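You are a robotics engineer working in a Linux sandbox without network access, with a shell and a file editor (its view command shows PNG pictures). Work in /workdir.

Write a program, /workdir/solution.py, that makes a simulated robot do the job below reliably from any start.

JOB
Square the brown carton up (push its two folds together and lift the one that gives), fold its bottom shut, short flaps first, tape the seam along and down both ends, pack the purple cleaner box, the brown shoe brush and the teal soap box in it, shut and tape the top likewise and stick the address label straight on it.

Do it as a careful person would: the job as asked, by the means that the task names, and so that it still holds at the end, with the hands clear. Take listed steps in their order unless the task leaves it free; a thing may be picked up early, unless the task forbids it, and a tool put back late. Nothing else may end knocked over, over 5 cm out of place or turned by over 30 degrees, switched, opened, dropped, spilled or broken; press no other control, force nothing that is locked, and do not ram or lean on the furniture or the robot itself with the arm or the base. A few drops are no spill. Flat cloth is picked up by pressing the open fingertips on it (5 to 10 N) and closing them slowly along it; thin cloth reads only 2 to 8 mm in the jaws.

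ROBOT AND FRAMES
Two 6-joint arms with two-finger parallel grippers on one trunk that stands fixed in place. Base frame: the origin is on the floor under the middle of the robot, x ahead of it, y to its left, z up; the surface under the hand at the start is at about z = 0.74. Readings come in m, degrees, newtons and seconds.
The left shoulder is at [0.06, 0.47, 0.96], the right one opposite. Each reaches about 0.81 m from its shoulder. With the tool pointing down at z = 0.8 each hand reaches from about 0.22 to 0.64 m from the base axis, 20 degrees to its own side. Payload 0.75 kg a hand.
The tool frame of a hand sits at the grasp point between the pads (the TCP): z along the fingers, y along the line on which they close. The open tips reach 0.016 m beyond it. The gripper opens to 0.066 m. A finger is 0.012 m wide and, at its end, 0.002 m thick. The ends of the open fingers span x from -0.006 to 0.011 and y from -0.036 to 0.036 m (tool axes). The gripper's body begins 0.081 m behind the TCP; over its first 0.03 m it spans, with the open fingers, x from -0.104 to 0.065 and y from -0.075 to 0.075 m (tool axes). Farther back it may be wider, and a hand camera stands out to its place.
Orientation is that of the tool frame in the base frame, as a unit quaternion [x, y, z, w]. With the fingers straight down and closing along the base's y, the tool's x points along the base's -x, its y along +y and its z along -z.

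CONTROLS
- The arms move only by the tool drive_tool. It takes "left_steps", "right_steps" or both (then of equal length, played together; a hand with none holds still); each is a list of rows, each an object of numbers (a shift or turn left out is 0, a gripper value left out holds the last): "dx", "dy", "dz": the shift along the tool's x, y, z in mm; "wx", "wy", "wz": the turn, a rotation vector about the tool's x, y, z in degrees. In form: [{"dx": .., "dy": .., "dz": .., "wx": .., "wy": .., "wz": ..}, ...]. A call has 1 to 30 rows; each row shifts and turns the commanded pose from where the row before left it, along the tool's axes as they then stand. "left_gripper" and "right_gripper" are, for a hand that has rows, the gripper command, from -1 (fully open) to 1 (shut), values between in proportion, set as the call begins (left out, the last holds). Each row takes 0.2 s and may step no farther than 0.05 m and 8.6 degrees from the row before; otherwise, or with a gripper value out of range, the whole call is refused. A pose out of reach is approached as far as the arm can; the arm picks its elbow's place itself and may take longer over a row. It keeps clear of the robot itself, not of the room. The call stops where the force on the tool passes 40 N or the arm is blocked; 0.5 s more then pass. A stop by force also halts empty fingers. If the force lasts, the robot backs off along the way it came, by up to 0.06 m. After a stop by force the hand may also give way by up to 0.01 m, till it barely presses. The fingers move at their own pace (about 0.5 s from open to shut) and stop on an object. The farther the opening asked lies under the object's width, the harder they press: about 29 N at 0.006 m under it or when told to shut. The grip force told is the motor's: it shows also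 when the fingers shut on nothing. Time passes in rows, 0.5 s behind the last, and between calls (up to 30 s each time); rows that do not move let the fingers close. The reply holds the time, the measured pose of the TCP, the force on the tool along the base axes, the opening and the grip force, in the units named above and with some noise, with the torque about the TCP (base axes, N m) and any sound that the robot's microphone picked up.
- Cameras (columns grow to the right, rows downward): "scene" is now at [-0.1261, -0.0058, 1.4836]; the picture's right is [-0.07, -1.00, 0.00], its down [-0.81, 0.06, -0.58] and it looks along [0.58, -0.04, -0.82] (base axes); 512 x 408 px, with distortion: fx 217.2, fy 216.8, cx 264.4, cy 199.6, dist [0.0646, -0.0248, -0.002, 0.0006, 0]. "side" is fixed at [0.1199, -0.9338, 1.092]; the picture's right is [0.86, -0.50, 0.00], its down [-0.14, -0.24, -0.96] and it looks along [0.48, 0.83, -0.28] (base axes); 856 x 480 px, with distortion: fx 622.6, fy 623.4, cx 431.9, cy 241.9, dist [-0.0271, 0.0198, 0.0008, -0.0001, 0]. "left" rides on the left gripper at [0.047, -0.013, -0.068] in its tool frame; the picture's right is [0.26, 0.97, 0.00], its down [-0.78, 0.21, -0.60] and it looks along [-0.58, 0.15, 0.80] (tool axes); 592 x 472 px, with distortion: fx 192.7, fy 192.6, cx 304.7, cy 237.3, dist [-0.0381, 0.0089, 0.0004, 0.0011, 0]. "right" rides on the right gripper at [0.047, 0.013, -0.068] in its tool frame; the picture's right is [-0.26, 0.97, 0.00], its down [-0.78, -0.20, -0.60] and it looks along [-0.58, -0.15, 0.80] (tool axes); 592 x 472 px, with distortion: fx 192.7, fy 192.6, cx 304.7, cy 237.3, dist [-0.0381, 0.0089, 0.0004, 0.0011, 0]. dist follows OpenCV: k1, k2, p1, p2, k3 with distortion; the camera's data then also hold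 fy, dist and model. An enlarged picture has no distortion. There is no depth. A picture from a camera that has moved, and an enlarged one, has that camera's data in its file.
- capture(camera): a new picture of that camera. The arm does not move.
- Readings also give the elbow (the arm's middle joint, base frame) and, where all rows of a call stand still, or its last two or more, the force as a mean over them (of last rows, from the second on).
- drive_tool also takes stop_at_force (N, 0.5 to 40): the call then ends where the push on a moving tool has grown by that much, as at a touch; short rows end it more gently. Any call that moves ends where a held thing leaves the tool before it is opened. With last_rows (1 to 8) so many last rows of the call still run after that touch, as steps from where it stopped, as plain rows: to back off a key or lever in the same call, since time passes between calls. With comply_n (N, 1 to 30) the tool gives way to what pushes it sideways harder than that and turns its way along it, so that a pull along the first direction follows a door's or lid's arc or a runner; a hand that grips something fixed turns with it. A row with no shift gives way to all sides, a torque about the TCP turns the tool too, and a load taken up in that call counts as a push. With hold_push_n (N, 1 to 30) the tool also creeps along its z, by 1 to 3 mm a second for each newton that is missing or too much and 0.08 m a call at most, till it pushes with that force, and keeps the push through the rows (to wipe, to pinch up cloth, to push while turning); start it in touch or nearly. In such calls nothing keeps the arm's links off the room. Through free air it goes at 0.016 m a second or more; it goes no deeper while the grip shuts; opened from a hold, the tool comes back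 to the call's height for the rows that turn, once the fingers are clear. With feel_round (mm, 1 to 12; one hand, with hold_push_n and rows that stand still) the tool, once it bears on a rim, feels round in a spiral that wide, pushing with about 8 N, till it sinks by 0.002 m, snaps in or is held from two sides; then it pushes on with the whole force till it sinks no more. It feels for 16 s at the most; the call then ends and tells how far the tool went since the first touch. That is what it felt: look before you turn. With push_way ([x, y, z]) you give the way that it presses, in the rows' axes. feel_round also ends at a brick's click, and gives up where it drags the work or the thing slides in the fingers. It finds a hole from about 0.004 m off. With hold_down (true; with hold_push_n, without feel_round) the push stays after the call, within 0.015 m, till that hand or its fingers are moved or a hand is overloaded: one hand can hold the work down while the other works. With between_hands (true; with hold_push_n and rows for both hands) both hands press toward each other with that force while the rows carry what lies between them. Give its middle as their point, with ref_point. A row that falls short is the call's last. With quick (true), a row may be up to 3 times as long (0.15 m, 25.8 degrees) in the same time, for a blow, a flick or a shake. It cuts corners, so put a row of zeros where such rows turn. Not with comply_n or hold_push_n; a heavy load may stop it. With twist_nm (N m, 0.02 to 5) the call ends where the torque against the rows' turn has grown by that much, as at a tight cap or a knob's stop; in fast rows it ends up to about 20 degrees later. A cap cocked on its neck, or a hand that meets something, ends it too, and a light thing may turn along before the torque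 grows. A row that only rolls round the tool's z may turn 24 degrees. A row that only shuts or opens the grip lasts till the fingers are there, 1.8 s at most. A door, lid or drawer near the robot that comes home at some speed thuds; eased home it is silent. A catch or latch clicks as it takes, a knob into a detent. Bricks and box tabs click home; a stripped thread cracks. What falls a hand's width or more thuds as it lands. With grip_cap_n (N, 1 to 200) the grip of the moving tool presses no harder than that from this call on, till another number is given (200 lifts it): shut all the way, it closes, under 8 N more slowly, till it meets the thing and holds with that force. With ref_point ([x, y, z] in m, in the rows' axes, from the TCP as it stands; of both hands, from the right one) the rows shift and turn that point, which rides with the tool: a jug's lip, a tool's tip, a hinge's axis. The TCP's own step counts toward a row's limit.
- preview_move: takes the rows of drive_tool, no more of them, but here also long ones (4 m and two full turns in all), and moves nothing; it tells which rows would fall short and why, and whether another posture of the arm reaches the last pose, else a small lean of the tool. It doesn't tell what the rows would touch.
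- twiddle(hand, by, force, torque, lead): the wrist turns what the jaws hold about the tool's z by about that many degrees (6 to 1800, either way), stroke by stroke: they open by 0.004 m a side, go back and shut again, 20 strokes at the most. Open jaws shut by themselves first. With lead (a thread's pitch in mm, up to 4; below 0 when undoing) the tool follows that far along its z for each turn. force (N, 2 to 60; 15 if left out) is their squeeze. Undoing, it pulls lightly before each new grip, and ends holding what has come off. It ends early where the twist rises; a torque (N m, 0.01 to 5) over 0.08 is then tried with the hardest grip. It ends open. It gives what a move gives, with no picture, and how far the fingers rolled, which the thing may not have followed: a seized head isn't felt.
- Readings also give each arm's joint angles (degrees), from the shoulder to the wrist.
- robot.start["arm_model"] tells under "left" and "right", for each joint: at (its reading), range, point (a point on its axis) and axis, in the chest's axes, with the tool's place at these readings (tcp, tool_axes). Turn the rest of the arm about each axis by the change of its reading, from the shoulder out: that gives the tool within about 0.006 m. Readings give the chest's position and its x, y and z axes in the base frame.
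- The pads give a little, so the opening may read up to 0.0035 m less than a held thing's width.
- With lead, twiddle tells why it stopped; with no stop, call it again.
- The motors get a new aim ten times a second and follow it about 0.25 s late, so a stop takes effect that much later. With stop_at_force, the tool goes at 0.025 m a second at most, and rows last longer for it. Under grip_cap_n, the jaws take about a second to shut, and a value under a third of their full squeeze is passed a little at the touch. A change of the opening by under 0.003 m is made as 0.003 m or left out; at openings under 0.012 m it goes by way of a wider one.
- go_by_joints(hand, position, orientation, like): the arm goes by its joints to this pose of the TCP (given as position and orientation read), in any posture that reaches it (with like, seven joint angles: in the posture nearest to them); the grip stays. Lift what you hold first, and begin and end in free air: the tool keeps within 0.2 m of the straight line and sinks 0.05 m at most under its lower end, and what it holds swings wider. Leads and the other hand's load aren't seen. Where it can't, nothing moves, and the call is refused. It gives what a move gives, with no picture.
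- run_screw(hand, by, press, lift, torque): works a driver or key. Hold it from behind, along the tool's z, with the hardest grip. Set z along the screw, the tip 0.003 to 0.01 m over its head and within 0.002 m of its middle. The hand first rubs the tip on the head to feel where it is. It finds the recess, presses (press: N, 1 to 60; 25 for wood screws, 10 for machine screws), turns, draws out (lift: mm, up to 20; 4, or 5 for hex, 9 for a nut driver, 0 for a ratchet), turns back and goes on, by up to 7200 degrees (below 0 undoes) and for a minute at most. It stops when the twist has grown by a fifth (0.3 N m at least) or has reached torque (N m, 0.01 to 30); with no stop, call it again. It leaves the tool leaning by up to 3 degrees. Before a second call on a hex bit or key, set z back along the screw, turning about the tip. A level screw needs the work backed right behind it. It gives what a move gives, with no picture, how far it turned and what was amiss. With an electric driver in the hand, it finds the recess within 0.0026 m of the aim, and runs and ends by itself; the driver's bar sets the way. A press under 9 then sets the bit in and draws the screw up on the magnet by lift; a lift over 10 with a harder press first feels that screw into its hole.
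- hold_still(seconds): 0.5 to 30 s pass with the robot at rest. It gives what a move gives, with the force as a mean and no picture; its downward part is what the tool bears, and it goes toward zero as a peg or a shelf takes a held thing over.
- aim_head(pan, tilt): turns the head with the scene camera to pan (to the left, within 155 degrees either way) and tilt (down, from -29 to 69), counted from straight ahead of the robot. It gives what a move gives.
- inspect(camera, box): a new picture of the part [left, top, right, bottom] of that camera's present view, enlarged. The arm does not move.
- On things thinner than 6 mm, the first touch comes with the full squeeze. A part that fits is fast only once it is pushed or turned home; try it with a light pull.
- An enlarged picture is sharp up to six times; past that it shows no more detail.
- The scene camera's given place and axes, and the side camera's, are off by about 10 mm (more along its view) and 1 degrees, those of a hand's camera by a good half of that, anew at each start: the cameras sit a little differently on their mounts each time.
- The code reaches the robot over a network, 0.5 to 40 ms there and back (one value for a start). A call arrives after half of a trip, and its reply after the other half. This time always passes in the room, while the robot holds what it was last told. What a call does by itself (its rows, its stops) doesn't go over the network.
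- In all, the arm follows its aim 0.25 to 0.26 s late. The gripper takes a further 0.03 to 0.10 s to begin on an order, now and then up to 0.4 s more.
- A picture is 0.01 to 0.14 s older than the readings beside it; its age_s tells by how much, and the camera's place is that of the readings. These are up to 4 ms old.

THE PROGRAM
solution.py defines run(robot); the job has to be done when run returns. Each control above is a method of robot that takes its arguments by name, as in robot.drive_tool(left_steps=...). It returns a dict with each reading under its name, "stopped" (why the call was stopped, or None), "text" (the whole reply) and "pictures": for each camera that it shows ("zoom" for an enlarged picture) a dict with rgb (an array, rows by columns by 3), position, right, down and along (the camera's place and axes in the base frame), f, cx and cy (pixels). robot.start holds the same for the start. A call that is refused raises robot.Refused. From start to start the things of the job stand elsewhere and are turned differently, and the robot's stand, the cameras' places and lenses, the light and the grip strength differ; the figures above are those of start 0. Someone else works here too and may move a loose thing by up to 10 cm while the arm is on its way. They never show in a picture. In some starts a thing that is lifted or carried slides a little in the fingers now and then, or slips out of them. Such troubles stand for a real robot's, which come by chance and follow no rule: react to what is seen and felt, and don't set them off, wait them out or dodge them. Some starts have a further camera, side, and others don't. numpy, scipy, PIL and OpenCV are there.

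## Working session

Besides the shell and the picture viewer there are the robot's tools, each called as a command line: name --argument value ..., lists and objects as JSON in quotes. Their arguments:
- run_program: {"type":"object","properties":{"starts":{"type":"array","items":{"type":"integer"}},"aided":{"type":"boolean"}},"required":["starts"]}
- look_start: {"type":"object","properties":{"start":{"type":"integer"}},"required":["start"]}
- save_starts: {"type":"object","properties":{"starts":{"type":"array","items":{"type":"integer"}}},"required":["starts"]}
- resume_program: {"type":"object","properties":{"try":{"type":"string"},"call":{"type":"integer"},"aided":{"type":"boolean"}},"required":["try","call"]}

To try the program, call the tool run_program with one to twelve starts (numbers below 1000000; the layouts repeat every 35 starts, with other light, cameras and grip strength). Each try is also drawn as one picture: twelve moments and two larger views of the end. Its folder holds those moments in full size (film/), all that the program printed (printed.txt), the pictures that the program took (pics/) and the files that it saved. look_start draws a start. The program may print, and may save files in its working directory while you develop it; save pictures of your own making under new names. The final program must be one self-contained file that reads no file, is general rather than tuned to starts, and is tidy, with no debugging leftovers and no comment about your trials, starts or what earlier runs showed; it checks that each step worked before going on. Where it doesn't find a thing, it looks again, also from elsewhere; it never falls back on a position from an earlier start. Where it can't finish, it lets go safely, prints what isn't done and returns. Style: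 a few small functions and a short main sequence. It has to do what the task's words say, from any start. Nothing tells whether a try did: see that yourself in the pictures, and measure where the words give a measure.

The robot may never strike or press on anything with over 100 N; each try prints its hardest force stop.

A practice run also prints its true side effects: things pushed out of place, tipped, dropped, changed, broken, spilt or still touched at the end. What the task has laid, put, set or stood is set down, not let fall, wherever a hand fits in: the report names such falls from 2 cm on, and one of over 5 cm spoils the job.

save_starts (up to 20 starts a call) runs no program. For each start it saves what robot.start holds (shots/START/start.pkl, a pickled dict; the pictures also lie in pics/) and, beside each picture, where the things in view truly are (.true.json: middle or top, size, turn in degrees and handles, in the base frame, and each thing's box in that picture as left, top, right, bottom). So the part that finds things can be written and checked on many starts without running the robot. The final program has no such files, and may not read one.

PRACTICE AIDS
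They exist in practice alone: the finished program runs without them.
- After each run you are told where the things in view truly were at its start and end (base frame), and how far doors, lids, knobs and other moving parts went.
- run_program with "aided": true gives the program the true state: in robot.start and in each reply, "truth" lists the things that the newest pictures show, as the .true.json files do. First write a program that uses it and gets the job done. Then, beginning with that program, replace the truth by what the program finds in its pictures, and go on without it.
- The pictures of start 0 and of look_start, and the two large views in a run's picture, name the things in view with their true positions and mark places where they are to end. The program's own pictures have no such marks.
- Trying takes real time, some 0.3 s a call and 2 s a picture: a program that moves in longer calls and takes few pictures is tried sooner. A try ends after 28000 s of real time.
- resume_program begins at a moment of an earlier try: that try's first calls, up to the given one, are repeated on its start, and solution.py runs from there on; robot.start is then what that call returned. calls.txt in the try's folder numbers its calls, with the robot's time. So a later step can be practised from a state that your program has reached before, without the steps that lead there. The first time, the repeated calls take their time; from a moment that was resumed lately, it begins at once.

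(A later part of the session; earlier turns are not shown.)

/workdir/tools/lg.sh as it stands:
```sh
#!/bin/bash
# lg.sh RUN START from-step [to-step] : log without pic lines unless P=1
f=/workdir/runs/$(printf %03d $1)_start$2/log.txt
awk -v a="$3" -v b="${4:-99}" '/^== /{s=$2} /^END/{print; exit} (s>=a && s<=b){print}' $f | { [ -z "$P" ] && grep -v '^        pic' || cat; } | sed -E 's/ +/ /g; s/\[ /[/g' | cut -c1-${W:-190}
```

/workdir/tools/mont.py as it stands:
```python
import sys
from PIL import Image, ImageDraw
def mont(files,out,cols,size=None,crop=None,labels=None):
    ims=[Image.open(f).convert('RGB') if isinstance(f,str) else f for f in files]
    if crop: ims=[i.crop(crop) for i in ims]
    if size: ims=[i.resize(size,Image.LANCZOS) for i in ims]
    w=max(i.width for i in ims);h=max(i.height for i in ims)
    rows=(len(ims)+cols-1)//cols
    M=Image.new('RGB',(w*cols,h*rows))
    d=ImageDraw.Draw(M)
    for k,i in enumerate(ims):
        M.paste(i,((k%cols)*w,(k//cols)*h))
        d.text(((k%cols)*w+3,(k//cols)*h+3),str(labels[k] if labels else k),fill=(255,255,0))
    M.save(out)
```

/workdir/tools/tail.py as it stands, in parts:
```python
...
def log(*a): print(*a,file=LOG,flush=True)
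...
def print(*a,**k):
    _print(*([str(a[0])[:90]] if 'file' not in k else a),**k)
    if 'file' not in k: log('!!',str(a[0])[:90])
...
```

```bash
cd /workdir/tools; ./lg.sh 84 8 6 6 | cut -c1-200 | head -120
```

```text
== 6 seal_bottom after call 173 t=245.9 real 257
 174 247.2 shut_long_flaps:3 d3 L[0 0 7] w66 F19 R[0 1 3] w66 F16 
 175 252.7 shut_long_flaps:4 d25 L[1 2 0] w66 F5 R[1 -1 2] w66 F11 
 find pic48 shut_long_flaps:4 carton (0.364 -0.107 -20) left-0 right2 err[8 4 0] | c[0.356 -0.111 0.861] yaw-20.3 uz0.00 vz-1.00 th88 lb96 rb96 0.1s
 177 254.1 shut_long_flaps:5 d4 L[1 0 2] w66 F7 R[-1 0 0] w66 F6 
 178 256.4 shut_long_flaps:6 d9 L[12 6 9] w66 F21 R[2 1 4] w66 F14 
 179 258.4 hold_shut:3 d7 L[3 -4 16] w66 F16 R[4 5 14] w66 F19 
 180 263.9 hold_shut:6 h0 
 181 266.0 hold_shut:7 d8 L[1 -20 41] w66 F36 
 182 267.7 hold_shut:8 d6 R[-1 0 -1] w66 F8 
 find pic49 hold_shut:9 carton (0.368 -0.095 -20) right56 err[6 3 0] | c[0.361 -0.098 0.861] yaw-21.5 uz-0.00 vz-1.00 th90 bb91 bt8 fb53 lb98 rb100 0.1s
 184 272.5 take_gun:2 d21 R[-1 1 -2] w55 F13 
 find pic50 take_gun:2 tape gun (0.497 -0.402 12) err[11 8] 1 z0.769 tilt0 0.1s
 186 273.5 take_gun:3 d2 R[1 -1 1] w55 F6 
 187 274.6 take_gun:4 d3 R[0 -2 -1] w55 F6 
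 188 275.4 take_gun:4 d1 R[0 0 -3] w55 F13 
 189 276.1 take_gun:4 d1 R[-1 0 -1] w55 F13 
 190 277.4 take_gun:5 d4 R[2 0 2] w55 F6 
 191 278.1 take_gun:5 d1 R[1 0 1] w55 F13 
 192 279.4 take_gun:6 d3 R[1 0 1] w23 F10 
 193 282.1 take_gun:8 d11 R[-2 0 -6] w22 F12 
 find pic51 tape:4 carton (0.367 -0.092 -19) right55 err[5 4 0] | c[0.362 -0.095 0.861] yaw-21.4 uz0.00 vz-1.00 th90 bb91 bt10 fb53 lb98 rb100 0.1s
 gun cap4 sag34 skew-2 roller[0.16 0.027 0.096] [3 9 3]
 196 289.0 tack:2 d30 R[138 -167 -118] w22 F10 
 roller pic52 TRUE[111 -118 96] 4 lean-47 bb91 bt10 fb53
 198 292.4 tack:2 d14 R[1 1 -9] w22 F22 
 roller pic53 TRUE[57 -19 117] 0 lean-2 bb91 bt10 fb53
 gun cap5 sag34 skew-1 roller[0.162 0.028 0.102] [7 12 1]
 line pic54 [58 -18 117] -1 > [58 -21 117] -1 TRUE[57 -19 117] 0 lean-2
 202 293.8 tack:2 d2 R[2 1 -8] w22 F9 
 roller pic55 TRUE[59 -22 122] -0 lean-1 bb91 bt10 fb53
 204 294.5 tack:2 d1 R[-1 0 1] w22 F9 
 205 295.8 tack:3 d3 R[0 0 -4] w22 F19 
 roller pic56 TRUE[55 -17 71] 1 lean-2 bb91 bt10 fb53
 gun cap6 sag34 skew-1 roller[0.162 0.028 0.102] [8 11 1]
 line pic57 [60 -16 71] -1 > [60 -18 71] -0 TRUE[55 -17 71] 1 lean-2
 209 297.0 tack:3 d2 R[-1 0 -6] w22 F20 
 roller pic58 TRUE[55 -20 70] 0 lean-2 bb91 bt10 fb53
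 211 297.8 tack:3 d1 R[0 0 -4] w22 F11 
 212 298.5 tack:3 d1 R[0 1 -2] w22 F9 
 213 304.2 tack:4 d26 R[1 -1 20] w22 F16 heard: rip 
 roller pic59 TRUE[-43 -16 11] -1 lean-3 bb91 bt11 fb91
 215 306.4 tack:6 d8 R[0 -3 0] w22 F21 heard: snap 
 roller pic60 TRUE[-37 -18 153] -3 lean-3 bb91 bt11 fb79
 find pic61 tape:10 carton (0.370 -0.091 -19) err[7 3 0] | c[0.363 -0.094 0.861] yaw-21.5 uz0.00 vz-1.00 th90 bb91 bt11 fb79 ft-4 lb99 rb101 0.1s
 218 308.6 far_end:2 d7 R[-1 0 -3] w22 F26 
 roller pic62 TRUE[144 -11 59] -3 lean-3 bb91 bt11 fb79
 gun cap7 sag31 skew0 roller[0.166 0.032 0.093] [8 13 2]
 line pic63 [145 -11 59] -4 > [145 -14 60] -4 TRUE[145 -7 58] -3 lean-2
 222 309.8 far_end:2 d2 R[1 0 -3] w22 F25 
 roller pic64 TRUE[150 2 56] 0 lean-2 bb91 bt11 fb79
 224 310.6 far_end:2 d1 R[0 -1 1] w22 F22 
 225 311.9 far_end:3 d4 R[3 -2 2] w22 F3 
 roller pic65 TRUE[149 6 -39] 1 lean-5 bb91 bt11 fb79
 227 312.7 far_end:3 d1 R[1 -1 -3] w22 F4 
 228 313.4 far_end:3 d1 R[-1 -1 -4] w22 F18 
 229 315.3 far_end:4 d7 R[5 -7 2] w23 F22 heard: rip 
 roller pic66 TRUE[124 4 -47] 2 lean-1 bb91 bt11 fb79
 231 317.1 far_end:4 d6 R[0 -5 -3] w23 F15 
 roller pic67 TRUE[126 6 -18] 3 lean1 bb91 bt11 fb79
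 233 319.5 far_end:5 d9 R[-2 -1 -7] w22 F11 
 roller pic68 TRUE[117 19 19] 7 lean-0 bb91 bt11 fb78
 find pic69 far_end:6 carton (0.370 -0.090 -19) err[7 4 0] | c[0.363 -0.094 0.861] yaw-21.5 uz0.00 vz-1.00 th90 bb91 bt11 fb78 ft-4 lb99 rb101 0.1s
 236 320.5 seam:2 d2 R[-1 0 -5] w22 F21 
 gun cap8 sag37 skew-2 roller[0.159 0.026 0.112] [8 11 1]
 line pic70 [102 21 26] 6 > [102 21 26] 6 TRUE[101 25 26] 7 lean0
 239 321.7 seam:2 d2 R[-1 0 -5] w22 F22 
 240 322.5 seam:2 d1 R[-1 0 -2] w22 F22 
 241 323.2 seam:2 d1 R[-1 0 -1] w22 F10 
 242 325.1 seam:5 d7 R[0 -1 22] w22 F20 heard: snap, rip 
 line pic71 [101 1 10] 2 > [101 3 10] 3 TRUE[95 5 11] 3 lean-2
 244 327.3 seam:5 d8 R[0 -1 20] w22 F19 heard: rip 
 line pic72 [51 -1 9] 2 > [51 -1 9] 2 TRUE[44 -5 10] 1 lean-3
 246 329.6 seam:5 d8 R[1 -1 18] w22 F16 heard: rip 
 line pic73 [1 0 7] 2 > [1 -10 7] -1 TRUE[-9 -13 11] -1 lean-4
 248 331.8 seam:5 d8 R[1 0 16] w22 F16 heard: rip, rip 
 line pic74 [-51 1 5] 2 > [-51 -2 5] 1 TRUE[-61 -11 11] -0 lean-5
 250 334.1 seam:5 d8 R[-3 0 13] w22 F10 
 line pic75 [-106 -3 2] 2 > [-106 -9 2] 0 TRUE[-115 -15 8] 0 lean-5
 252 335.7 seam:9 d5 R[0 0 -1] w22 F17 
 253 340.0 near_end:1 d19 R[0 0 -4] w22 F3 
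 roller pic76 TRUE[-121 -5 20] 3 lean62 bb91 bt11 fb91
 gun cap9 sag40 skew-0 roller[0.152 0.031 0.112] [4 8 2]
 line pic77 [-122 21 27] 7 > [-119 -3 26] -1 TRUE[-121 -3 20] 3 lean62
 257 341.3 near_end:1 d2 R[1 0 -5] w22 F2 
 roller pic78 TRUE[-115 -3 24] 3 lean63 bb91 bt11 fb91
 259 342.0 near_end:1 d1 R[2 0 -1] w22 F11 
 260 342.8 near_end:1 d1 R[1 0 -2] w22 F16 
 261 344.9 near_end:2 d8 R[-2 -2 3] w22 F3 
 roller pic79 TRUE[-144 -4 -11] 4 lean65 bb91 bt11 fb91
 263 347.7 near_end:3 d11 R[-10 3 2] w23 F7 heard: snap, rip 
 roller pic80 TRUE[-126 -13 -54] 0 lean60 bb91 bt11 fb91
 265 349.7 near_end:4 d7 R[-3 -1 0] w23 F13 
 roller pic81 TRUE[-167 -20 -30] -1 lean61 bb91 bt11 fb91
 267 351.7 tear_off:2 d7 R[-5 -2 0] w23 F12 heard: snap 
 gun cap10 sag35 skew7 roller[0.157 0.058 0.098] [5 10 -2]
 269 356.4 tear_off:4 d19 R[0 -4 -4] w22 F14 
 gun cap11 sag46 skew2 roller[0.142 0.037 0.131] [7 9 4]
 find pic82 tape:18 carton (0.368 -0.089 -18) err[5 5 0] | c[0.363 -0.094 0.861] yaw-21.5 uz-0.00 vz-1.00 th90 bb91 bt11 fb91 lb100 rb101 0.1s
 bare pic83 {'seam', 'near end'}
 273 359.0 tack:2 d8 R[2 -1 -7] w22 F30 
 roller pic84 TRUE[61 -23 121] -1 lean-1 bb91 bt11 fb91
 gun cap12 sag49 skew1 roller[0.136 0.036 0.134] [6 10 5]
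 line pic85 [63 -18 124] 2 > [63 -28 124] -2 TRUE[61 -23 121] -1 lean-1
 277 360.2 tack:2 d2 R[2 -1 -5] w22 F28 
 roller pic86 TRUE[60 -19 123] 0 lean-2 bb91 bt11 fb91
 279 361.0 tack:2 d1 R[1 0 -4] w22 F10 
 280 361.7 tack:2 d1 R[1 -1 0] w22 F11 
 281 363.0 tack:3 d4 R[1 2 -3] w22 F23 
 roller pic87 TRUE[56 -13 70] 1 lean-2 bb91 bt11 fb91
 gun cap13 sag48 skew2 roller[0.138 0.04 0.129] [4 8 7]
 line pic88 [56 -12 75] 2 > [56 -16 75] -0 TRUE[56 -13 71] 1 lean-2
 285 364.3 tack:3 d2 R[1 1 -3] w22 F23 
 roller pic89 TRUE[62 -17 68] -0 lean-1 bb91 bt11 fb91
 287 365.1 tack:3 d1 R[-1 1 0] w22 F20 
 288 371.1 tack:4 d26 R[-1 -3 23] w22 F18 
 roller pic90 TRUE[-42 -22 11] -3 lean-3 bb91 bt11 fb91
 290 373.2 tack:6 d8 R[-1 -3 -1] w22 F27 
 roller pic91 TRUE[-29 -8 145] -0 lean-1 bb91 bt11 fb91
 292 374.6 tack:2 d4 R[-1 -1 -5] w22 F29 
```

```bash
cd /workdir/tools; cat v.py | head -30; python v.py /workdir/runs/084_start8 zoom "[57,59,61,71,73,83]" 3 1
```

```text
"""v.py RUN [kind] [idx list] [cols] [scale] -> view/m1.png"""
import sys,glob; sys.path.insert(0,'/workdir/tools')
from mont import mont
from PIL import Image
run=sorted(glob.glob("/workdir/runs/*"))[-1] if sys.argv[1]=="last" else sorted(glob.glob(f"/workdir/runs/{int(sys.argv[1]):03d}_*"))[0] if sys.argv[1].isdigit() else sys.argv[1]
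kind=sys.argv[2] if len(sys.argv)>2 else 'zoom'
f=sorted(glob.glob(f'{run}/film/*.png')) if kind=='film' else sorted(glob.glob(f'{run}/pics/*{kind}.png')) if not kind.startswith('/') else sorted(glob.glob(f'{run}{kind}'))
idx=eval(sys.argv[3]) if len(sys.argv)>3 and sys.argv[3]!='-' else range(len(f))
f=[f[i] for i in idx if -len(f)<=i<len(f)]
cols=int(sys.argv[4]) if len(sys.argv)>4 else 3
sc=float(sys.argv[5]) if len(sys.argv)>5 else .7
ims=[Image.open(x).convert('RGB') for x in f]; ims=[i.resize((int(i.width*sc),int(i.height*sc)),Image.LANCZOS) for i in ims]
mont(ims,'/workdir/view/m1.png',cols,labels=[x.split('/')[-1][:-4] for x in f]); print(len(f),run)
6 /workdir/runs/084_start8
```

```bash
cd /workdir; cat src/d_things.py; cat tools/tail.py | head -150
```

```text
# ------------------------------------------------------------------ the things and their shapes

HALF_LENGTH, HALF_WIDTH, FLAP, CARD_THICKNESS = .110, .075, .075, .004
SHORT_HINGE, LONG_HINGE = .042, .046        # from the middle of the walls' height
HALF_TUBE = LONG_HINGE + FLAP


@dataclass(frozen=True)
class Thing:
    """Something on the table: the middle of its footprint, its yaw, its size and its colours."""
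    x: float
    y: float
    yaw: float
    size: tuple = (0, 0, 0)
    colours: tuple = ()
    name: str = ""
    yaws = range(-90, 90, 15)               # the ways it may be turned
    background = (MAT, PALE, CARD)          # colours that it is seen against
    loose = ()                              # what else about it can change

    def at(self, along=0.0, across=0.0, z=TABLE):
        u, w = heading(self.yaw)
        return vec(self.x, self.y, z) + u * along + w * across

    def place(self, points):
        return points @ rot_z(self.yaw).T + self.at()

    def moved(self, by):
        return replace(self, x=self.x + by[0], y=self.y + by[1])

    def is_at(self, other, distance, angle):
        return math.hypot(self.x - other.x, self.y - other.y) < distance and abs(self.yaw - other.yaw) < angle

    def toward(self, other, part):
        return replace(self.moved((other.at() - self.at()) * part), yaw=self.yaw + (other.yaw - self.yaw) * part)

    def solids(self):
        length, width, height = self.size
        return [self.place(cuboid((-length / 2, length / 2), (-width / 2, width / 2), (0, height)))]

    def points(self):
        """Points all over the block that it takes up."""
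        sides = [np.linspace(-side / 2, side / 2, 2 + int(side / .012)) for side in self.size]
        return self.place(cuboid(*sides) + UP * self.size[2] / 2)

    def distance(self, points):
        """How far the nearest of these points is from its footprint; below 0 inside."""
        out = np.abs((points - self.at()) @ rot_z(self.yaw))[:, :2] - vec(*self.size[:2]) / 2
        return (np.linalg.norm(np.maximum(out, 0), axis=1) + np.minimum(out.max(1), 0)).min(initial=1.0)


def tube(shear, upper, lower):
    """The carton's walls and flaps round its middle, z along its opening. Flaps: near, far, left, right."""
    u, across = vec(1, 0, 0), vec(cos(shear), sin(shear), 0)
    end_out, side_out = vec(sin(shear), -cos(shear), 0), vec(0, 1, 0)
    walls = [(-u * HALF_LENGTH, across * HALF_WIDTH, -end_out, SHORT_HINGE),
             (u * HALF_LENGTH, across * HALF_WIDTH, end_out, SHORT_HINGE),
             (across * HALF_WIDTH, u * HALF_LENGTH, side_out, LONG_HINGE),
             (-across * HALF_WIDTH, u * HALF_LENGTH, -side_out, LONG_HINGE)]
    half, solids = CARD_THICKNESS / 2, []
    for (inner, span, out, hinge), *angles in zip(walls, upper, lower):
        middle = inner + out * half
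        solids.append(middle + CORNERS @ [span, out * half, UP * hinge])
        for end, angle in zip((UP, -UP), angles):
            way, normal = end * cos(angle) - out * sin(angle), end * sin(angle) + out * cos(angle)
            solids.append(middle + end * hinge + way * FLAP / 2 + CORNERS @ [span * .985, normal * half, way * FLAP / 2])
    return solids


@dataclass(frozen=True)
class Sleeve(Thing):
    """The carton lying on its front wall, placed by that wall; shear is 2 when flat and 90 when square."""
    colours: tuple = (CARD,)
    name: str = "carton"
    shear: float = 2.0
    yaws = range(-140, -39, 10)

    @property
    def loose(self):
        return ("shear",) if self.shear > 2 else ()

    def centre(self):
        return self.at(HALF_WIDTH * cos(self.shear), 0, TABLE + CARD_THICKNESS + HALF_WIDTH * sin(self.shear))

    def solids(self):
        return [s @ (rot_z(self.yaw) @ rot_x(90)).T + self.centre() for s in tube(self.shear, (0,) * 4, (0,) * 4)]

    def flat(self):
        """The block that it takes up when flat."""
        return Thing(*self.at(HALF_WIDTH)[:2], self.yaw, (2 * (HALF_LENGTH + HALF_WIDTH), 2 * HALF_TUBE, .013))


@dataclass(frozen=True)
class Box(Thing):
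    """The carton with an end up: on its open top flaps (legs), or on its shut bottom. Flaps fold in up to 90."""
    size: tuple = (.228, .158, .096)
    colours: tuple = (CARD, TAPE)
    name: str = "carton"
    legs: bool = True
    near: float = 0.0
    far: float = 0.0
    left: float = 0.0
    right: float = 0.0
    yaws = range(-130, 50, 10)

    @property
    def loose(self):
        return tuple(flap for flap in ("near", "far", "left", "right") if getattr(self, flap) < 80)

    @property
    def middle(self):
        return TABLE + LONG_HINGE + (FLAP if self.legs else .001)

    @property
    def top(self):
        return self.middle + LONG_HINGE + CARD_THICKNESS / 2

    def solids(self):
        parts = tube(90, (self.near, self.far, self.left, self.right), (0 if self.legs else 90,) * 4)
        return [self.place(s + UP * (self.middle - TABLE)) for s in parts]

    def on_flap(self, flap, angle, radius, off):
        """A point this far from an upper flap's hinge and off its outer face, and the way that the flap folds."""
        u, w = heading(self.yaw)
        inward = {"near": u, "far": -u, "left": -w, "right": w}[flap]
        half, hinge = (HALF_LENGTH, SHORT_HINGE) if flap in ("near", "far") else (HALF_WIDTH, LONG_HINGE)
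        way, normal = UP * cos(angle) + inward * sin(angle), UP * sin(angle) - inward * cos(angle)
        return self.at(z=self.middle + hinge) - inward * half + way * radius + normal * off, inward


GUN_HEIGHT = .029                           # of its middle plane, as it lies on its side
ROLLER = vec(.1415, -.0505, 0)              # gun axes: x to the nose, y to the roll's side, z out of the roll
GUN_GRIP = vec(-.044, -.0176, -.005)
HANDLE = cuboid((-.151, -.025), (-.0262, -.0102), (-.014, .018))
ROLL = cylinder(.037, .007, .053, (-.023, .025))
HUB = cylinder(.037, .007, .0365, (.026,))
NOSE = cylinder(*ROLLER[:2], .0125, (-.023, .025))
BAND = np.vstack([NOSE, ROLL[[21, 51]]])


@dataclass(frozen=True)
class Gun(Thing):
    colours: tuple = (TAPE, RED)
    name: str = "tape gun"
    yaws = range(-180, 180, 12)

    def solids(self):
        return [self.place(part + UP * GUN_HEIGHT) for part in (HANDLE, ROLL)]

    def points(self):
        handle = np.vstack(np.linspace(HANDLE[:4], HANDLE[4:], 12))
        return self.place(np.vstack([handle, ROLL, NOSE]) + UP * GUN_HEIGHT)


@dataclass(frozen=True)
class Label(Thing):
    size: tuple = (.09, .06, .075)          # its height is that at which it lies
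    colours: tuple = (PALE,)
    name: str = "label"
    yaws = range(-50, 51, 10)
    background = (MAT, CARD, DARK)

    def solids(self):
        return [super().solids()[0][1::2]]

    def with_feeder(self):
        """Points all over the label and the feeder that it sticks out of."""
        feeder = Thing(*self.at(.038)[:2], self.yaw, (.118, .12, .075))
        return np.vstack([self.points(), feeder.points()])


@dataclass(frozen=True)
class Brush(Thing):
    def solids(self):
        """Only its wooden back shows clearly."""
        return [self.place(cuboid((-.05, .05), (-.0175, .0175), (0, .018)))]


CLEANER = Thing(.4, .15, 0, (.135, .042, .042), (PURPLE,), "cleaner box")
BRUSH = Brush(.4, .15, 0, (.104, .04, .033), (WOOD,), "shoe brush")
SOAP = Thing(.4, .15, 0, (.07, .045, .028), (TEAL,), "soap box")


def hand_clearance(pose, width, points):
    """How far the nearest of these points is from the hand with this opening; below 0 inside."""
    x, y, z = ((points - pose[0]) @ pose[1]).T
    taper = np.clip((.016 - z) / .055, 0, 1)
    fingers = np.max([np.abs(x - .002) - .006 - .02 * taper, np.abs(y) - width / 2 - .002 - .023 * taper, z - .016], 0)
    rail = np.max([np.abs(x) - .03, np.abs(y) - .075, z + .081, -.11 - z], 0)
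    cameras = np.max([x - .062, -.11 - x, np.abs(y) - .03, z + .072, -.145 - z], 0)
    return np.min([fingers, rail, cameras], initial=1.0)
# ---- development only: logging, truth, resuming
import sys,pickle,glob,time,traceback,os
np.set_printoptions(precision=3,suppress=True,linewidth=200)
LOG=open('log.txt','a'); DATA=open('data.pkl','ab')
def log(*a): print(*a,file=LOG,flush=True)
def caller(skip=('move','swing','follow','play','grip','take','touch','wait','jump','roll','approach','call','f','find','look','views','from_hand','dev_find','<lambda>','see_gun','find_carton','<genexpr>','<dictcomp>','dev_gun','hover','line_up','dev_line')):
    f=sys._getframe(1); out=[]
    while f and len(out)<1:
        if f.f_code.co_name not in skip and f.f_code.co_name!='caller': out.append(f'{f.f_code.co_name}:{f.f_lineno-f.f_code.co_firstlineno}')
        f=f.f_back
    return out[0]
def cpose(T):
    th=[t['now'] if 'left' in n or 'right' in n else 180-t['now'] for n,t in T.items() if n.endswith(' wall')]; th=th[0] if th else 90
    e=vec(cos(th),0,sin(th)); n=vec(-sin(th),0,cos(th)); V=vec(0,1,0)
    mid={'front':-.075*e-vec(0,0,.002),'back':.075*e+vec(0,0,.002),'left':vec(-.11,0,0)+.002*n,'right':vec(.11,0,0)-.002*n}; P=[];Q=[]
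    for k,m in mid.items():
        w=T.get('brown carton' if k=='front' else f'brown carton {k} wall')
        if w: P.append(m); Q.append(w['centre'])
        for f,s in(('top',1),('bottom',-1)):
            t=T.get(f'brown carton {k} {f} flap')
            if t: P.append(m+V*s*(.046 if k in('front','back') else .042)); Q.append(t['pivot'])
    if len(P)<3: return None
    P,Q=np.array(P),np.array(Q); R=Rotation.align_vectors(Q-Q.mean(0),P-P.mean(0))[0].as_matrix(); return Q.mean(0)-R@P.mean(0),R,th
def carton_text(T):
    c=cpose(T)
    if not c: return '-'
    c,M,th=c; yaw=wrap(math.degrees(math.atan2(M[1,0],M[0,0]))+45,180)-45
    return f"c{c} yaw{yaw:.1f} uz{M[2,0]:.2f} vz{M[2,1]:.2f} th{th:.0f} "+' '.join(f"{n[13]}{n.split()[3][0]}{t['now']:.0f}" for n,t in sorted(T.items()) if n.endswith(' flap') and abs(t['now'])>4)
NAMES={'cleaner box':'purple cleaner box','shoe brush':'brown shoe brush','soap box':'teal soap box','label':'address label'}
class Spy:
    def __init__(s,robot): s.r=robot; s.start=robot.start; s.Refused=robot.Refused; s.n=0; s.T={}; s.job=None; s.last=robot.start; s.pics=-1; s.hp=0; s.t0=time.time()
    def call(s,name,**k):
        try: r=getattr(s.r,name)(**k)
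        except s.Refused as e: log('   REFUSED',name,caller(),e); raise
        s.n+=1; s.last=r if 'time_s' in r else s.last; s.pics+=name=='inspect'; s.hp+=name=='capture'
        if name in('capture','inspect') and 'truth' in r: s.T={t['name']:t for t in r['truth']}
        return r
    def __getattr__(s,name):
        def f(**k):
            r=s.call(name,**k)
            if name in('drive_tool','go_by_joints','hold_still') and s.job:
                rig=s.job.rig; rig.reply=r; who=caller(); hands=[h for h in SIDE if k.get(h+'_steps') or k.get('hand')==h]
                n=len(k.get(hands[0]+'_steps',[])) if hands else 0
                for h in hands: a=rig.arms[h]; pickle.dump((s.n,who,h,name,n,a.joints-a.offset,a.way,a.bias,inverse(h,a.command,a.reading(r)),a.reading(r),r[h+'_contact_force'],r[h+'_ft_torque'],r['stopped']),DATA); DATA.flush()
                heard=re.findall(r'heard[^\n]*',r['text'])
                log(f"{s.n:4d} {r['time_s']:6.1f} {who:20s} {name[0]}{n:<2d}",*[f"{h[0].upper()}{np.round(1000*(rig.pose(h)[0]-rig.goal(h)[0])).astype(int)} w{1000*rig.width(h):.0f} F{np.linalg.norm(r[h+'_contact_force']):.0f}" for h in hands],*heard,*re.findall(r'out of reach[^\n]*',r['text']),re.sub(r'the force on the tool passed its limit| ?\(the readings.*|; the commanded.*','',r['stopped'] or ''))
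                if CONFIG.get('snap')=='all' and who.split(':')[0] not in('calibrate','survey') or who.split(':')[0] in CONFIG.get('snap','').split():
                    if n>1 and getattr(s.job,'carton',None):
                        s.job.eyes.look(s.job.carton.at(z=.83) if 'good' not in who else rig.pose(LEFT)[0],.27); t=true_roller(s.job) if who.split(':')[0] in('far_end','near_end','tack') else None; log(f'        pic{s.pics}',carton_text(s.T)) if not t else log(f'     roller pic{s.pics} TRUE{np.round(1000*t[0]).astype(int)} {t[1]:.0f} lean{t[2]:.0f}',*re.findall(r'[fb][bt]\d+',carton_text(s.T)))
                        if CONFIG.get('side') and 'side' in s.start['pictures']: s.call('capture',camera='side')
            return r
        return f
_find=Eyes.find
def dev_find(self,guess,reach=.3):
    spy=self.robot; t0=time.process_time()
    try: t=_find(self,guess,reach)
    except Failed: log(f'     FIND FAILED pic{spy.pics}',guess,'|',carton_text(spy.T)); raise
    finally: FINDS.append((spy.pics,guess,locals().get('t'),self.fix,self.whole.white)); pickle.dump([(p,*[None if x is None else (type(x).__name__,vars(x)) for x in(g,f)],a,b) for p,g,f,a,b in FINDS],open('finds.pkl','wb'))
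    T=spy.T; txt=f"({t.x:.3f} {t.y:.3f} {t.yaw:.0f})"+''.join(f' {k}{getattr(t,k):.0f}' for k in t.loose)
    if t.name=='carton':
        c=cpose(T)
        if c: txt+=f" err{np.round(1000*((t.centre() if isinstance(t,Sleeve) else t.at(z=t.middle))-c[0])).astype(int)} | "+carton_text(T)
    else:
        k=T.get(NAMES.get(t.name)) or next((v for n,v in T.items() if t.name=='tape gun' and 'gun' in n and 'centre' in v),None)
        if k: txt+=f" err{np.round(1000*(t.at()-k['centre'])[:2]).astype(int)} {wrap(t.yaw-k['yaw']-90*(t.name=='label'),180):.0f} z{k['centre'][2]:.3f} tilt{k['tilt']}"
    log(f'     find pic{spy.pics} {caller()} {t.name}',txt,f'{time.process_time()-t0:.1f}s'); return t
FINDS=[]; Eyes.find=dev_find
_see=see_gun
def dev_gun(job):
    roller,axes=_see(job); p,R=job.rig.pose(RIGHT); k=next((v for n,v in job.robot.T.items() if 'gun' in n and 'centre' in v),None)
    log(f'     gun cap{job.robot.hp} sag{math.degrees(math.asin(axes[2,0])):.0f} skew{math.degrees(math.asin(axes[1,0])):.0f} roller{roller}',np.round(1000*(p+R@(roller-axes@ROLLER)-k['centre'])).astype(int) if k else '')
    return roller,axes
see_gun=dev_gun
def true_roller(job):
    spy=job.robot; box=job.carton; T=spy.T; k=T.get('red tape gun'); c=cpose(T)
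    if not(k and c and 'handles' in k): return None
    yaw=wrap(math.degrees(math.atan2(c[1][1,0],c[1][0,0]))+45,180)-45; ut,wt=heading(yaw); a=unit(vec(*k['centre'])-k['handles'][0])
    n=unit(np.cross(-wt,a)); ang=math.atan2(.0175,.0936); a2=a*math.cos(ang)-n*math.sin(ang); b2=np.cross(-wt,a2)
    r=k['centre']+a2*ROLLER[0]+b2*ROLLER[1]-c[0]-UP*.048
    return vec(r@ut,r@wt,r[2]),math.degrees(math.asin(a2@wt)),math.degrees(math.asin(a2@ut))
_line=Strip.line_up; LINES=[]
def dev_line(self):
    job=self.job; before=self.held; _line(self); spy=job.robot; box=job.carton; u,w=heading(box.yaw); B=np.array([u,w,UP]); p,R=job.rig.pose(RIGHT); t=true_roller(job)
    f=lambda h:f"{np.round(1000*B@(p+R@h[0]-box.at(z=box.top))).astype(int)} {math.degrees(math.asin(R@h[1][:,0]@w)):.0f}"
    log(f'     line pic{spy.pics} {f(before)} > {f(self.held)}',t and f"TRUE{np.round(1000*t[0]).astype(int)} {t[1]:.0f} lean{t[2]:.0f}")
    LINES.append((spy.pics,job.eyes.fix,job.eyes.whole.white,(p,R),before,vars(box),t)); pickle.dump(LINES,open('lines.pkl','wb'))
Strip.line_up=dev_line
_bare=bare_places
def bare_places(job):
    b=_bare(job); log(f'     bare pic{job.robot.pics}',b); return b
_inside=shows_inside
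def shows_inside(job,good):
    box=job.carton; _fh=job.eyes.from_hand; view=_fh(LEFT); job.eyes.from_hand=lambda h:view; r=_inside(job,good); del job.eyes.from_hand
    m=view.outline(Thing(box.x,box.y,box.yaw,(.22,.15,.04)).solids())
    log(f'     inside cap{job.robot.hp} {good.name} {r}',*[f"{g.name[:2]}{(cv2.morphologyEx(np.isin(view.kind,g.colours).astype(np.uint8),cv2.MORPH_OPEN,disc(2))*m).sum()/max(1,view.outline(in_carton(box,g).solids()).sum()):.2f}" for g in(CLEANER,BRUSH,SOAP)]); return r
def pack_state(o):
    if isinstance(o,Thing): return ('T',type(o).__name__,dict(vars(o)))
    if isinstance(o,dict): return {k:pack_state(v) for k,v in o.items()}
    return o
def unpack_state(o):
    if isinstance(o,tuple) and len(o)==3 and isinstance(o[0],str) and o[0]=='T': return globals()[o[1]](**o[2])
    if isinstance(o,dict): return {k:unpack_state(v) for k,v in o.items()}
    return o
_print=print
def print(*a,**k):
    _print(*([str(a[0])[:90]] if 'file' not in k else a),**k)
    if 'file' not in k: log('!!',str(a[0])[:90])
TRIES=CONFIG.get('tries',2); _attempt=attempt; STATES=[]
def checkpoint(job,number,name):
        spy=job.robot; spy.job=job; log(f"== {number} {name} after call {spy.n} t={spy.last['time_s']} real {time.time()-spy.t0:.0f}")
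        STATES.append(dict(number=number,n=spy.n,pics=spy.pics,t=spy.last['time_s'],pos=spy.last['left_position']+spy.last['right_position'],job=pack_state({k:v for k,v in vars(job).items() if k not in('robot','rig','eyes','put_back')}),
                           arms={h:dict(vars(x)) for h,x in job.rig.arms.items()},eyes=(job.eyes.fix,job.eyes.mount,dict(vars(job.eyes.whole)) if not STATES else None)))
        pickle.dump(STATES,open('states.pkl','wb'))
def attempt(job,step,*a):
    spy=job.robot; number=next((i for i,s in enumerate(STEPS) if s[1:]==(step,*a)),None)
    if number is not None:
        checkpoint(job,number,step.__name__)
        if number==1: log('fix',job.eyes.fix*vec(1e3,1e3,1e3,1,1,1),*[x.offset for x in job.rig.arms.values()],job.eyes.mount[RIGHT][0],'edge',job.edge)
        if number>CONFIG.get('to',99): raise GaveUp
    return _attempt(job,step,*a)
_run=run
if os.path.exists('/workdir/tools/exp.py') and CONFIG.get('exp'): exec(open('/workdir/tools/exp.py').read())
def run(robot):
    spy=Spy(robot); s=robot.start
    try:
        if s['time_s']==0: return globals()[CONFIG['exp']](Job(spy)) if CONFIG.get('exp') else _run(spy)
        pos=s['left_position']+s['right_position']
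        S=[(np.abs(np.subtract(x['pos'],pos)).max()+abs(x['t']-s['time_s'])*1e-4,f,x,X[0]) for f in glob.glob(f"/workdir/runs/{CONFIG.get('src',0):03d}_*/states.pkl") for X in [pickle.load(open(f,'rb'))] for x in X]
        d,f,x,first=min(S,key=lambda k:k[0]); log('state from',f,x['number'],d); spy.n=x['n']
        job=Job.__new__(Job); job.robot=spy; job.rig=Rig(spy); job.put_back=job.lifted=None; vars(job).update(unpack_state(x['job'])); job.gun_place=getattr(job,'gun_place',job.gun)
        for h,a in job.rig.arms.items(): vars(a).update(x['arms'][h])
        e=job.eyes=Eyes.__new__(Eyes); e.rig,e.robot,e.fix,e.mount=job.rig,spy,*x['eyes'][:2]; e.whole=View.__new__(View); vars(e.whole).update(first['eyes'][2])
        spy.job=job
        if CONFIG.get('exp'): return globals()[CONFIG['exp']](job)
        for number,(_,step,*a) in enumerate(STEPS):
            if number>=x['number']: attempt(job,step,*a)
        let_go(job)
    except GaveUp: pass
    except Exception: log(traceback.format_exc()); _print(traceback.format_exc()[-600:])
    finally:
        if spy.job and spy.job.carton: spy.job.eyes.look(spy.job.carton.at(z=.83),.2); log('END',spy.n,spy.last['time_s'],carton_text(spy.T)); log(*[f"\n    {n}: { {k:v for k,v in t.items() if k not in('box','name')} }" for n,t in spy.T.items() if 'now' not in t])
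```

View /workdir/view/m1.png

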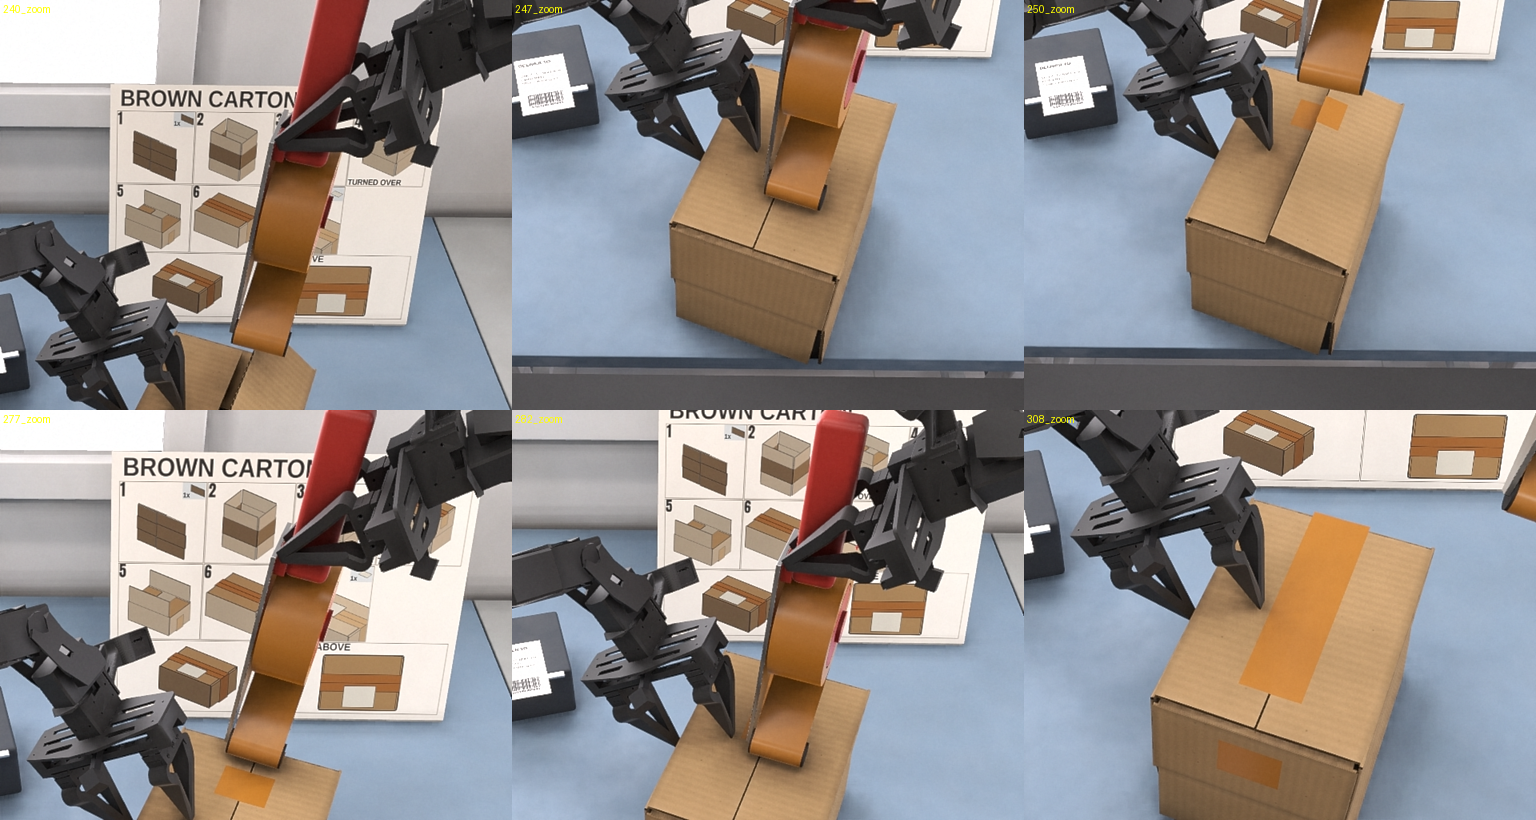

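```bash
cd /workdir/tools; cat > st_tape.py <<'E'
import re,glob,sys
for f in sorted(glob.glob(f'/workdir/runs/{int(sys.argv[1]):03d}_*/log.txt'),key=lambda s:int(re.search(r'start(\d+)',s)[1])):
    L=open(f).read().split('\n'); out=[]; cur=None; print(re.search(r'start\d+',f)[0])
    for i,l in enumerate(L):
        m=re.match(r'\s*\d+\s+[\d.]+ (\w+):(\d+)',l)
        if l.startswith('== ') and out: print('  ',' '.join(out)); out=[]
        if m:
            cur=m[1]+m[2]; h=''.join(x[0] for x in re.findall(r'rip|snap',l))
            if h and m[1] in('tack','far_end','seam','near_end','tear_off'): out.append(h.upper())
            if re.search(r'F\d+ +(heard[^(]*)? *\(?(\d+|the)',l) or 'stopped' in l: out.append('STOP')
        t=re.search(r'TRUE\[(-?\d+) +(-?\d+) +(-?\d+)\]',re.sub(r'\[ +','[',l))
        if t and 'roller' in l and cur in('tack4','far_end4','near_end3'): out.append(f'{cur[0]}({t[1]},{t[2]})')
        if t and 'line' in l and cur=='seam5':
            e=re.search(r'> \[ *(-?\d+) +(-?\d+)',l); out.append(f's{t[2]}/{e[2]}')
        if 'find' in l and 'tape:10' in l:
            y=re.search(r'\([\d.-]+ [\d.-]+ (-?\d+)\).*yaw(-?[\d.]+)',l); out.append(f'dy{float(y[1])-float(y[2]):.0f}' if y else '')
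        if 'bare pic' in l: out.append(re.sub(r".*pic\d+ |'","",l)+'\n     ')
        if l.startswith('!!'): out.append(l)
    if out: print('  ',' '.join(out))
E
python st_tape.py 84 | cut -c1-260
```

```text
start0
   STOP !! park: stopped in row 7 (left hand): the force on the tool passed its limit at 40 N (the re
   RS t(-56,-16) R R t(-40,-11) SR dy2 STOP !! seal_bottom: stopped in row 4 (right hand): the held thing left the tool; the commanded po !! seal_bottom: the tape gun is not to be seen !! seal_bottom: the tape gun is not to be seen !! Not done: shut and tape t
start3
   t(-40,-16) R t(-27,-4) SRS dy3 R f(125,3) R f(125,2) R s6/6 R s-7/-8 R s-7/-8 R s-9/-2 R s-13/-9 RR n(-126,-14) S set()
     
   !! pack: the jaws did not close on the thing
   t(-37,-14) RR t(-30,-14) S dy2 R f(124,1) R f(125,1) R s5/4 RR s2/1 R s1/2 R s1/3 RR s0/3 RRSR n(-128,-15) S set()
     
start5
   t(-36,-13) RRR t(-33,-10) S dy1 f(127,1) R f(125,1) R R s4/6 RR s-7/-7 R s-11/-10 RR s-7/-6 R s-4/1 RR n(-126,-13) S set()
      dy-1 f(124,-2) f(125,-1) set()
      dy-1 R f(125,1) R f(126,-1) S set()
     
   RRR t(-36,-7) S dy1 RSR f(124,4) SR f(126,2) R s-3/-2 RR s-7/-5 R s-6/-4 R s-6/-3 R s-7/-2 R n(-129,-24) S set()
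     
start6
   !! park: the jaws did not close on the thing
   !! stand_up: a pose is out of reach
   t(-34,-14) RR t(-32,-14) S dy0 f(125,-3) STOP f(126,0) f(125,-15) STOP R s1/0 R s-3/0 R s-3/-1 RR s-4/1 RR s-6/-3 R n(-128,-23) S set()
      dy1 f(125,-5) STOP f(124,-7) f(127,-14) STOP STOP !! seal_bottom: stopped in row 4 (right hand): the force on the tool passed its limit at 40 N STOP !! While letting go: stopped in row 4 (right hand): the force on the tool passed its limit at STOP !! Whi
start7
   t(-42,-14) RRR t(-41,-12) S dy1 R f(127,-5) R f(127,-4) R s-4/2 R s-11/-5 RR s-11/-5 R s-8/0 R s-14/-7 R n(-127,-18) S set()
     
   RRR t(-40,-8) S dy1 R f(126,-1) R f(124,0) R s-3/-2 RR s-8/-9 R s-5/-4 RR s-5/-2 R s-12/-9 R n(-128,4) S set()
     
start8
   R t(-43,-16) S dy2 R f(124,4) f(126,6) SR s5/3 R s-5/-1 R s-13/-10 RR s-11/-2 s-15/-9 SR n(-126,-13) S {seam, near end}
      t(-42,-22) t(-46,-24) t(-36,-19) !! seal_bottom: the tape does not take R t(-44,-14) S dy4 R f(125,5) f(125,9) SR s-11/-6 R s-14/-7 R s-11/0 R s-13/0 s-18/-6 SR n(-125,-12) S {seam, near end}
      RRR t(-33,-15) S dy4 f(126,19) f(125,15) R s3/4 R s-10/-7 s-12/-9 SRR s-6/0 R s-10/-1 R n(-128,-25) S set()
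      dy3 f(125,3) R f(125,-5) S set()
      dy3 R f(125,-8) f(125,-8) S set()
      !! seal_bottom: no tape on the far end t(-45,-18) t(-38,-18) t(-39,-22) !! seal_bottom: the tape does not take !! Not done: shut and tape the bottom; turn it over; open the top; pack the cleaner box; pack
start9
   t(-41,-13) RRR t(-39,-14) S dy1 R f(125,-3) R f(125,-3) R s3/4 RR s-4/0 R s-7/-5 RR s-4/1 R s-6/-1 RR n(-126,-16) S set()
     
   RRR t(-37,-8) S dy1 R f(124,-2) R f(125,-1) R s0/-2 R s-4/-5 R s-2/0 RR s-2/1 R s-7/-5 R n(-126,1) S set()
     
start10
   RRR t(-41,-9) RS dy1 R f(125,-6) R f(126,-6) R s-3/-4 RR s-3/-2 RR s-1/1 R s-1/0 RR s-2/0 RR n(-126,4) S set()
     
   RRR t(-40,-4) S dy2 R f(125,-1) R f(125,-2) R s-1/3 RR s-5/-1 RR s-1/-1 RR s0/1 R s-1/1 R n(-126,-4) S set()
     
start11
   STOP !! square_up: stopped in row 4 (left hand): the force on the tool passed its limit at 42 N (t STOP !! square_up: stopped in row 6 (left hand): the force on the tool passed its limit at 40 N (t STOP !! square_up: stopped in row 6 (left hand): the force 
start12
   STOP !! park: stopped in row 1 (left hand): the force on the tool passed its limit at 44 N (the re
   RRR t(-43,-7) S dy0 R f(126,-4) R f(125,-9) R s-5/-2 RR s-2/3 RR s-6/0 R s-3/3 RR s-5/-1 R n(-125,-10) S set()
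     
   RRRR t(-38,-7) S dy-1 R f(125,-4) R f(127,-2) R s3/9 R s-6/-2 R s-3/0 R s-3/3 R s-4/-3 RR n(-128,2) S set()
     
start14
   STOP !! seal_bottom: stopped in row 7 (right hand): the held thing left the tool; the commanded po t(-48,-12) t(-45,-13) t(-44,-16) !! seal_bottom: the tape does not take R t(-34,-1) SR dy0 R f(124,1) R f(95,5) s12/14 s1/4 S s2/3 s-2/2 s-8/-3 n(-97,4) {seam
      RR t(-36,-2) S dy0 R s-3/1 R s-5/-2 RR s-6/0 R s-7/-2 R s-4/1 RR n(-125,-10) S set()
      STOP !! seal_bottom: stopped in row 26 (right hand): the held thing left the tool; the commanded p !! Not done: shut and tape the bottom; turn it over; open the top; pack the cleaner box; pack
start15
   t(-44,-18) R t(-41,-17) SR dy1 R f(124,-7) R f(127,-6) s-4/0 s-1/1 S s-1/2 s0/0 s-1/1 n(-129,-32) {seam, near end}
      t(-31,-18) RSR t(-34,-19) S dy1 R s-6/3 RR s-10/1 R s-11/-1 RR s-8/-3 RR s-8/-1 RR n(-127,-13) S set()
     
   RRR t(-45,-10) S dy2 RSR f(126,-2) SR f(124,-2) R s-6/-5 RR s-10/-7 RR s-7/-5 RR s-7/0 R s-9/-3 RR n(-128,-20) S set()
     
```

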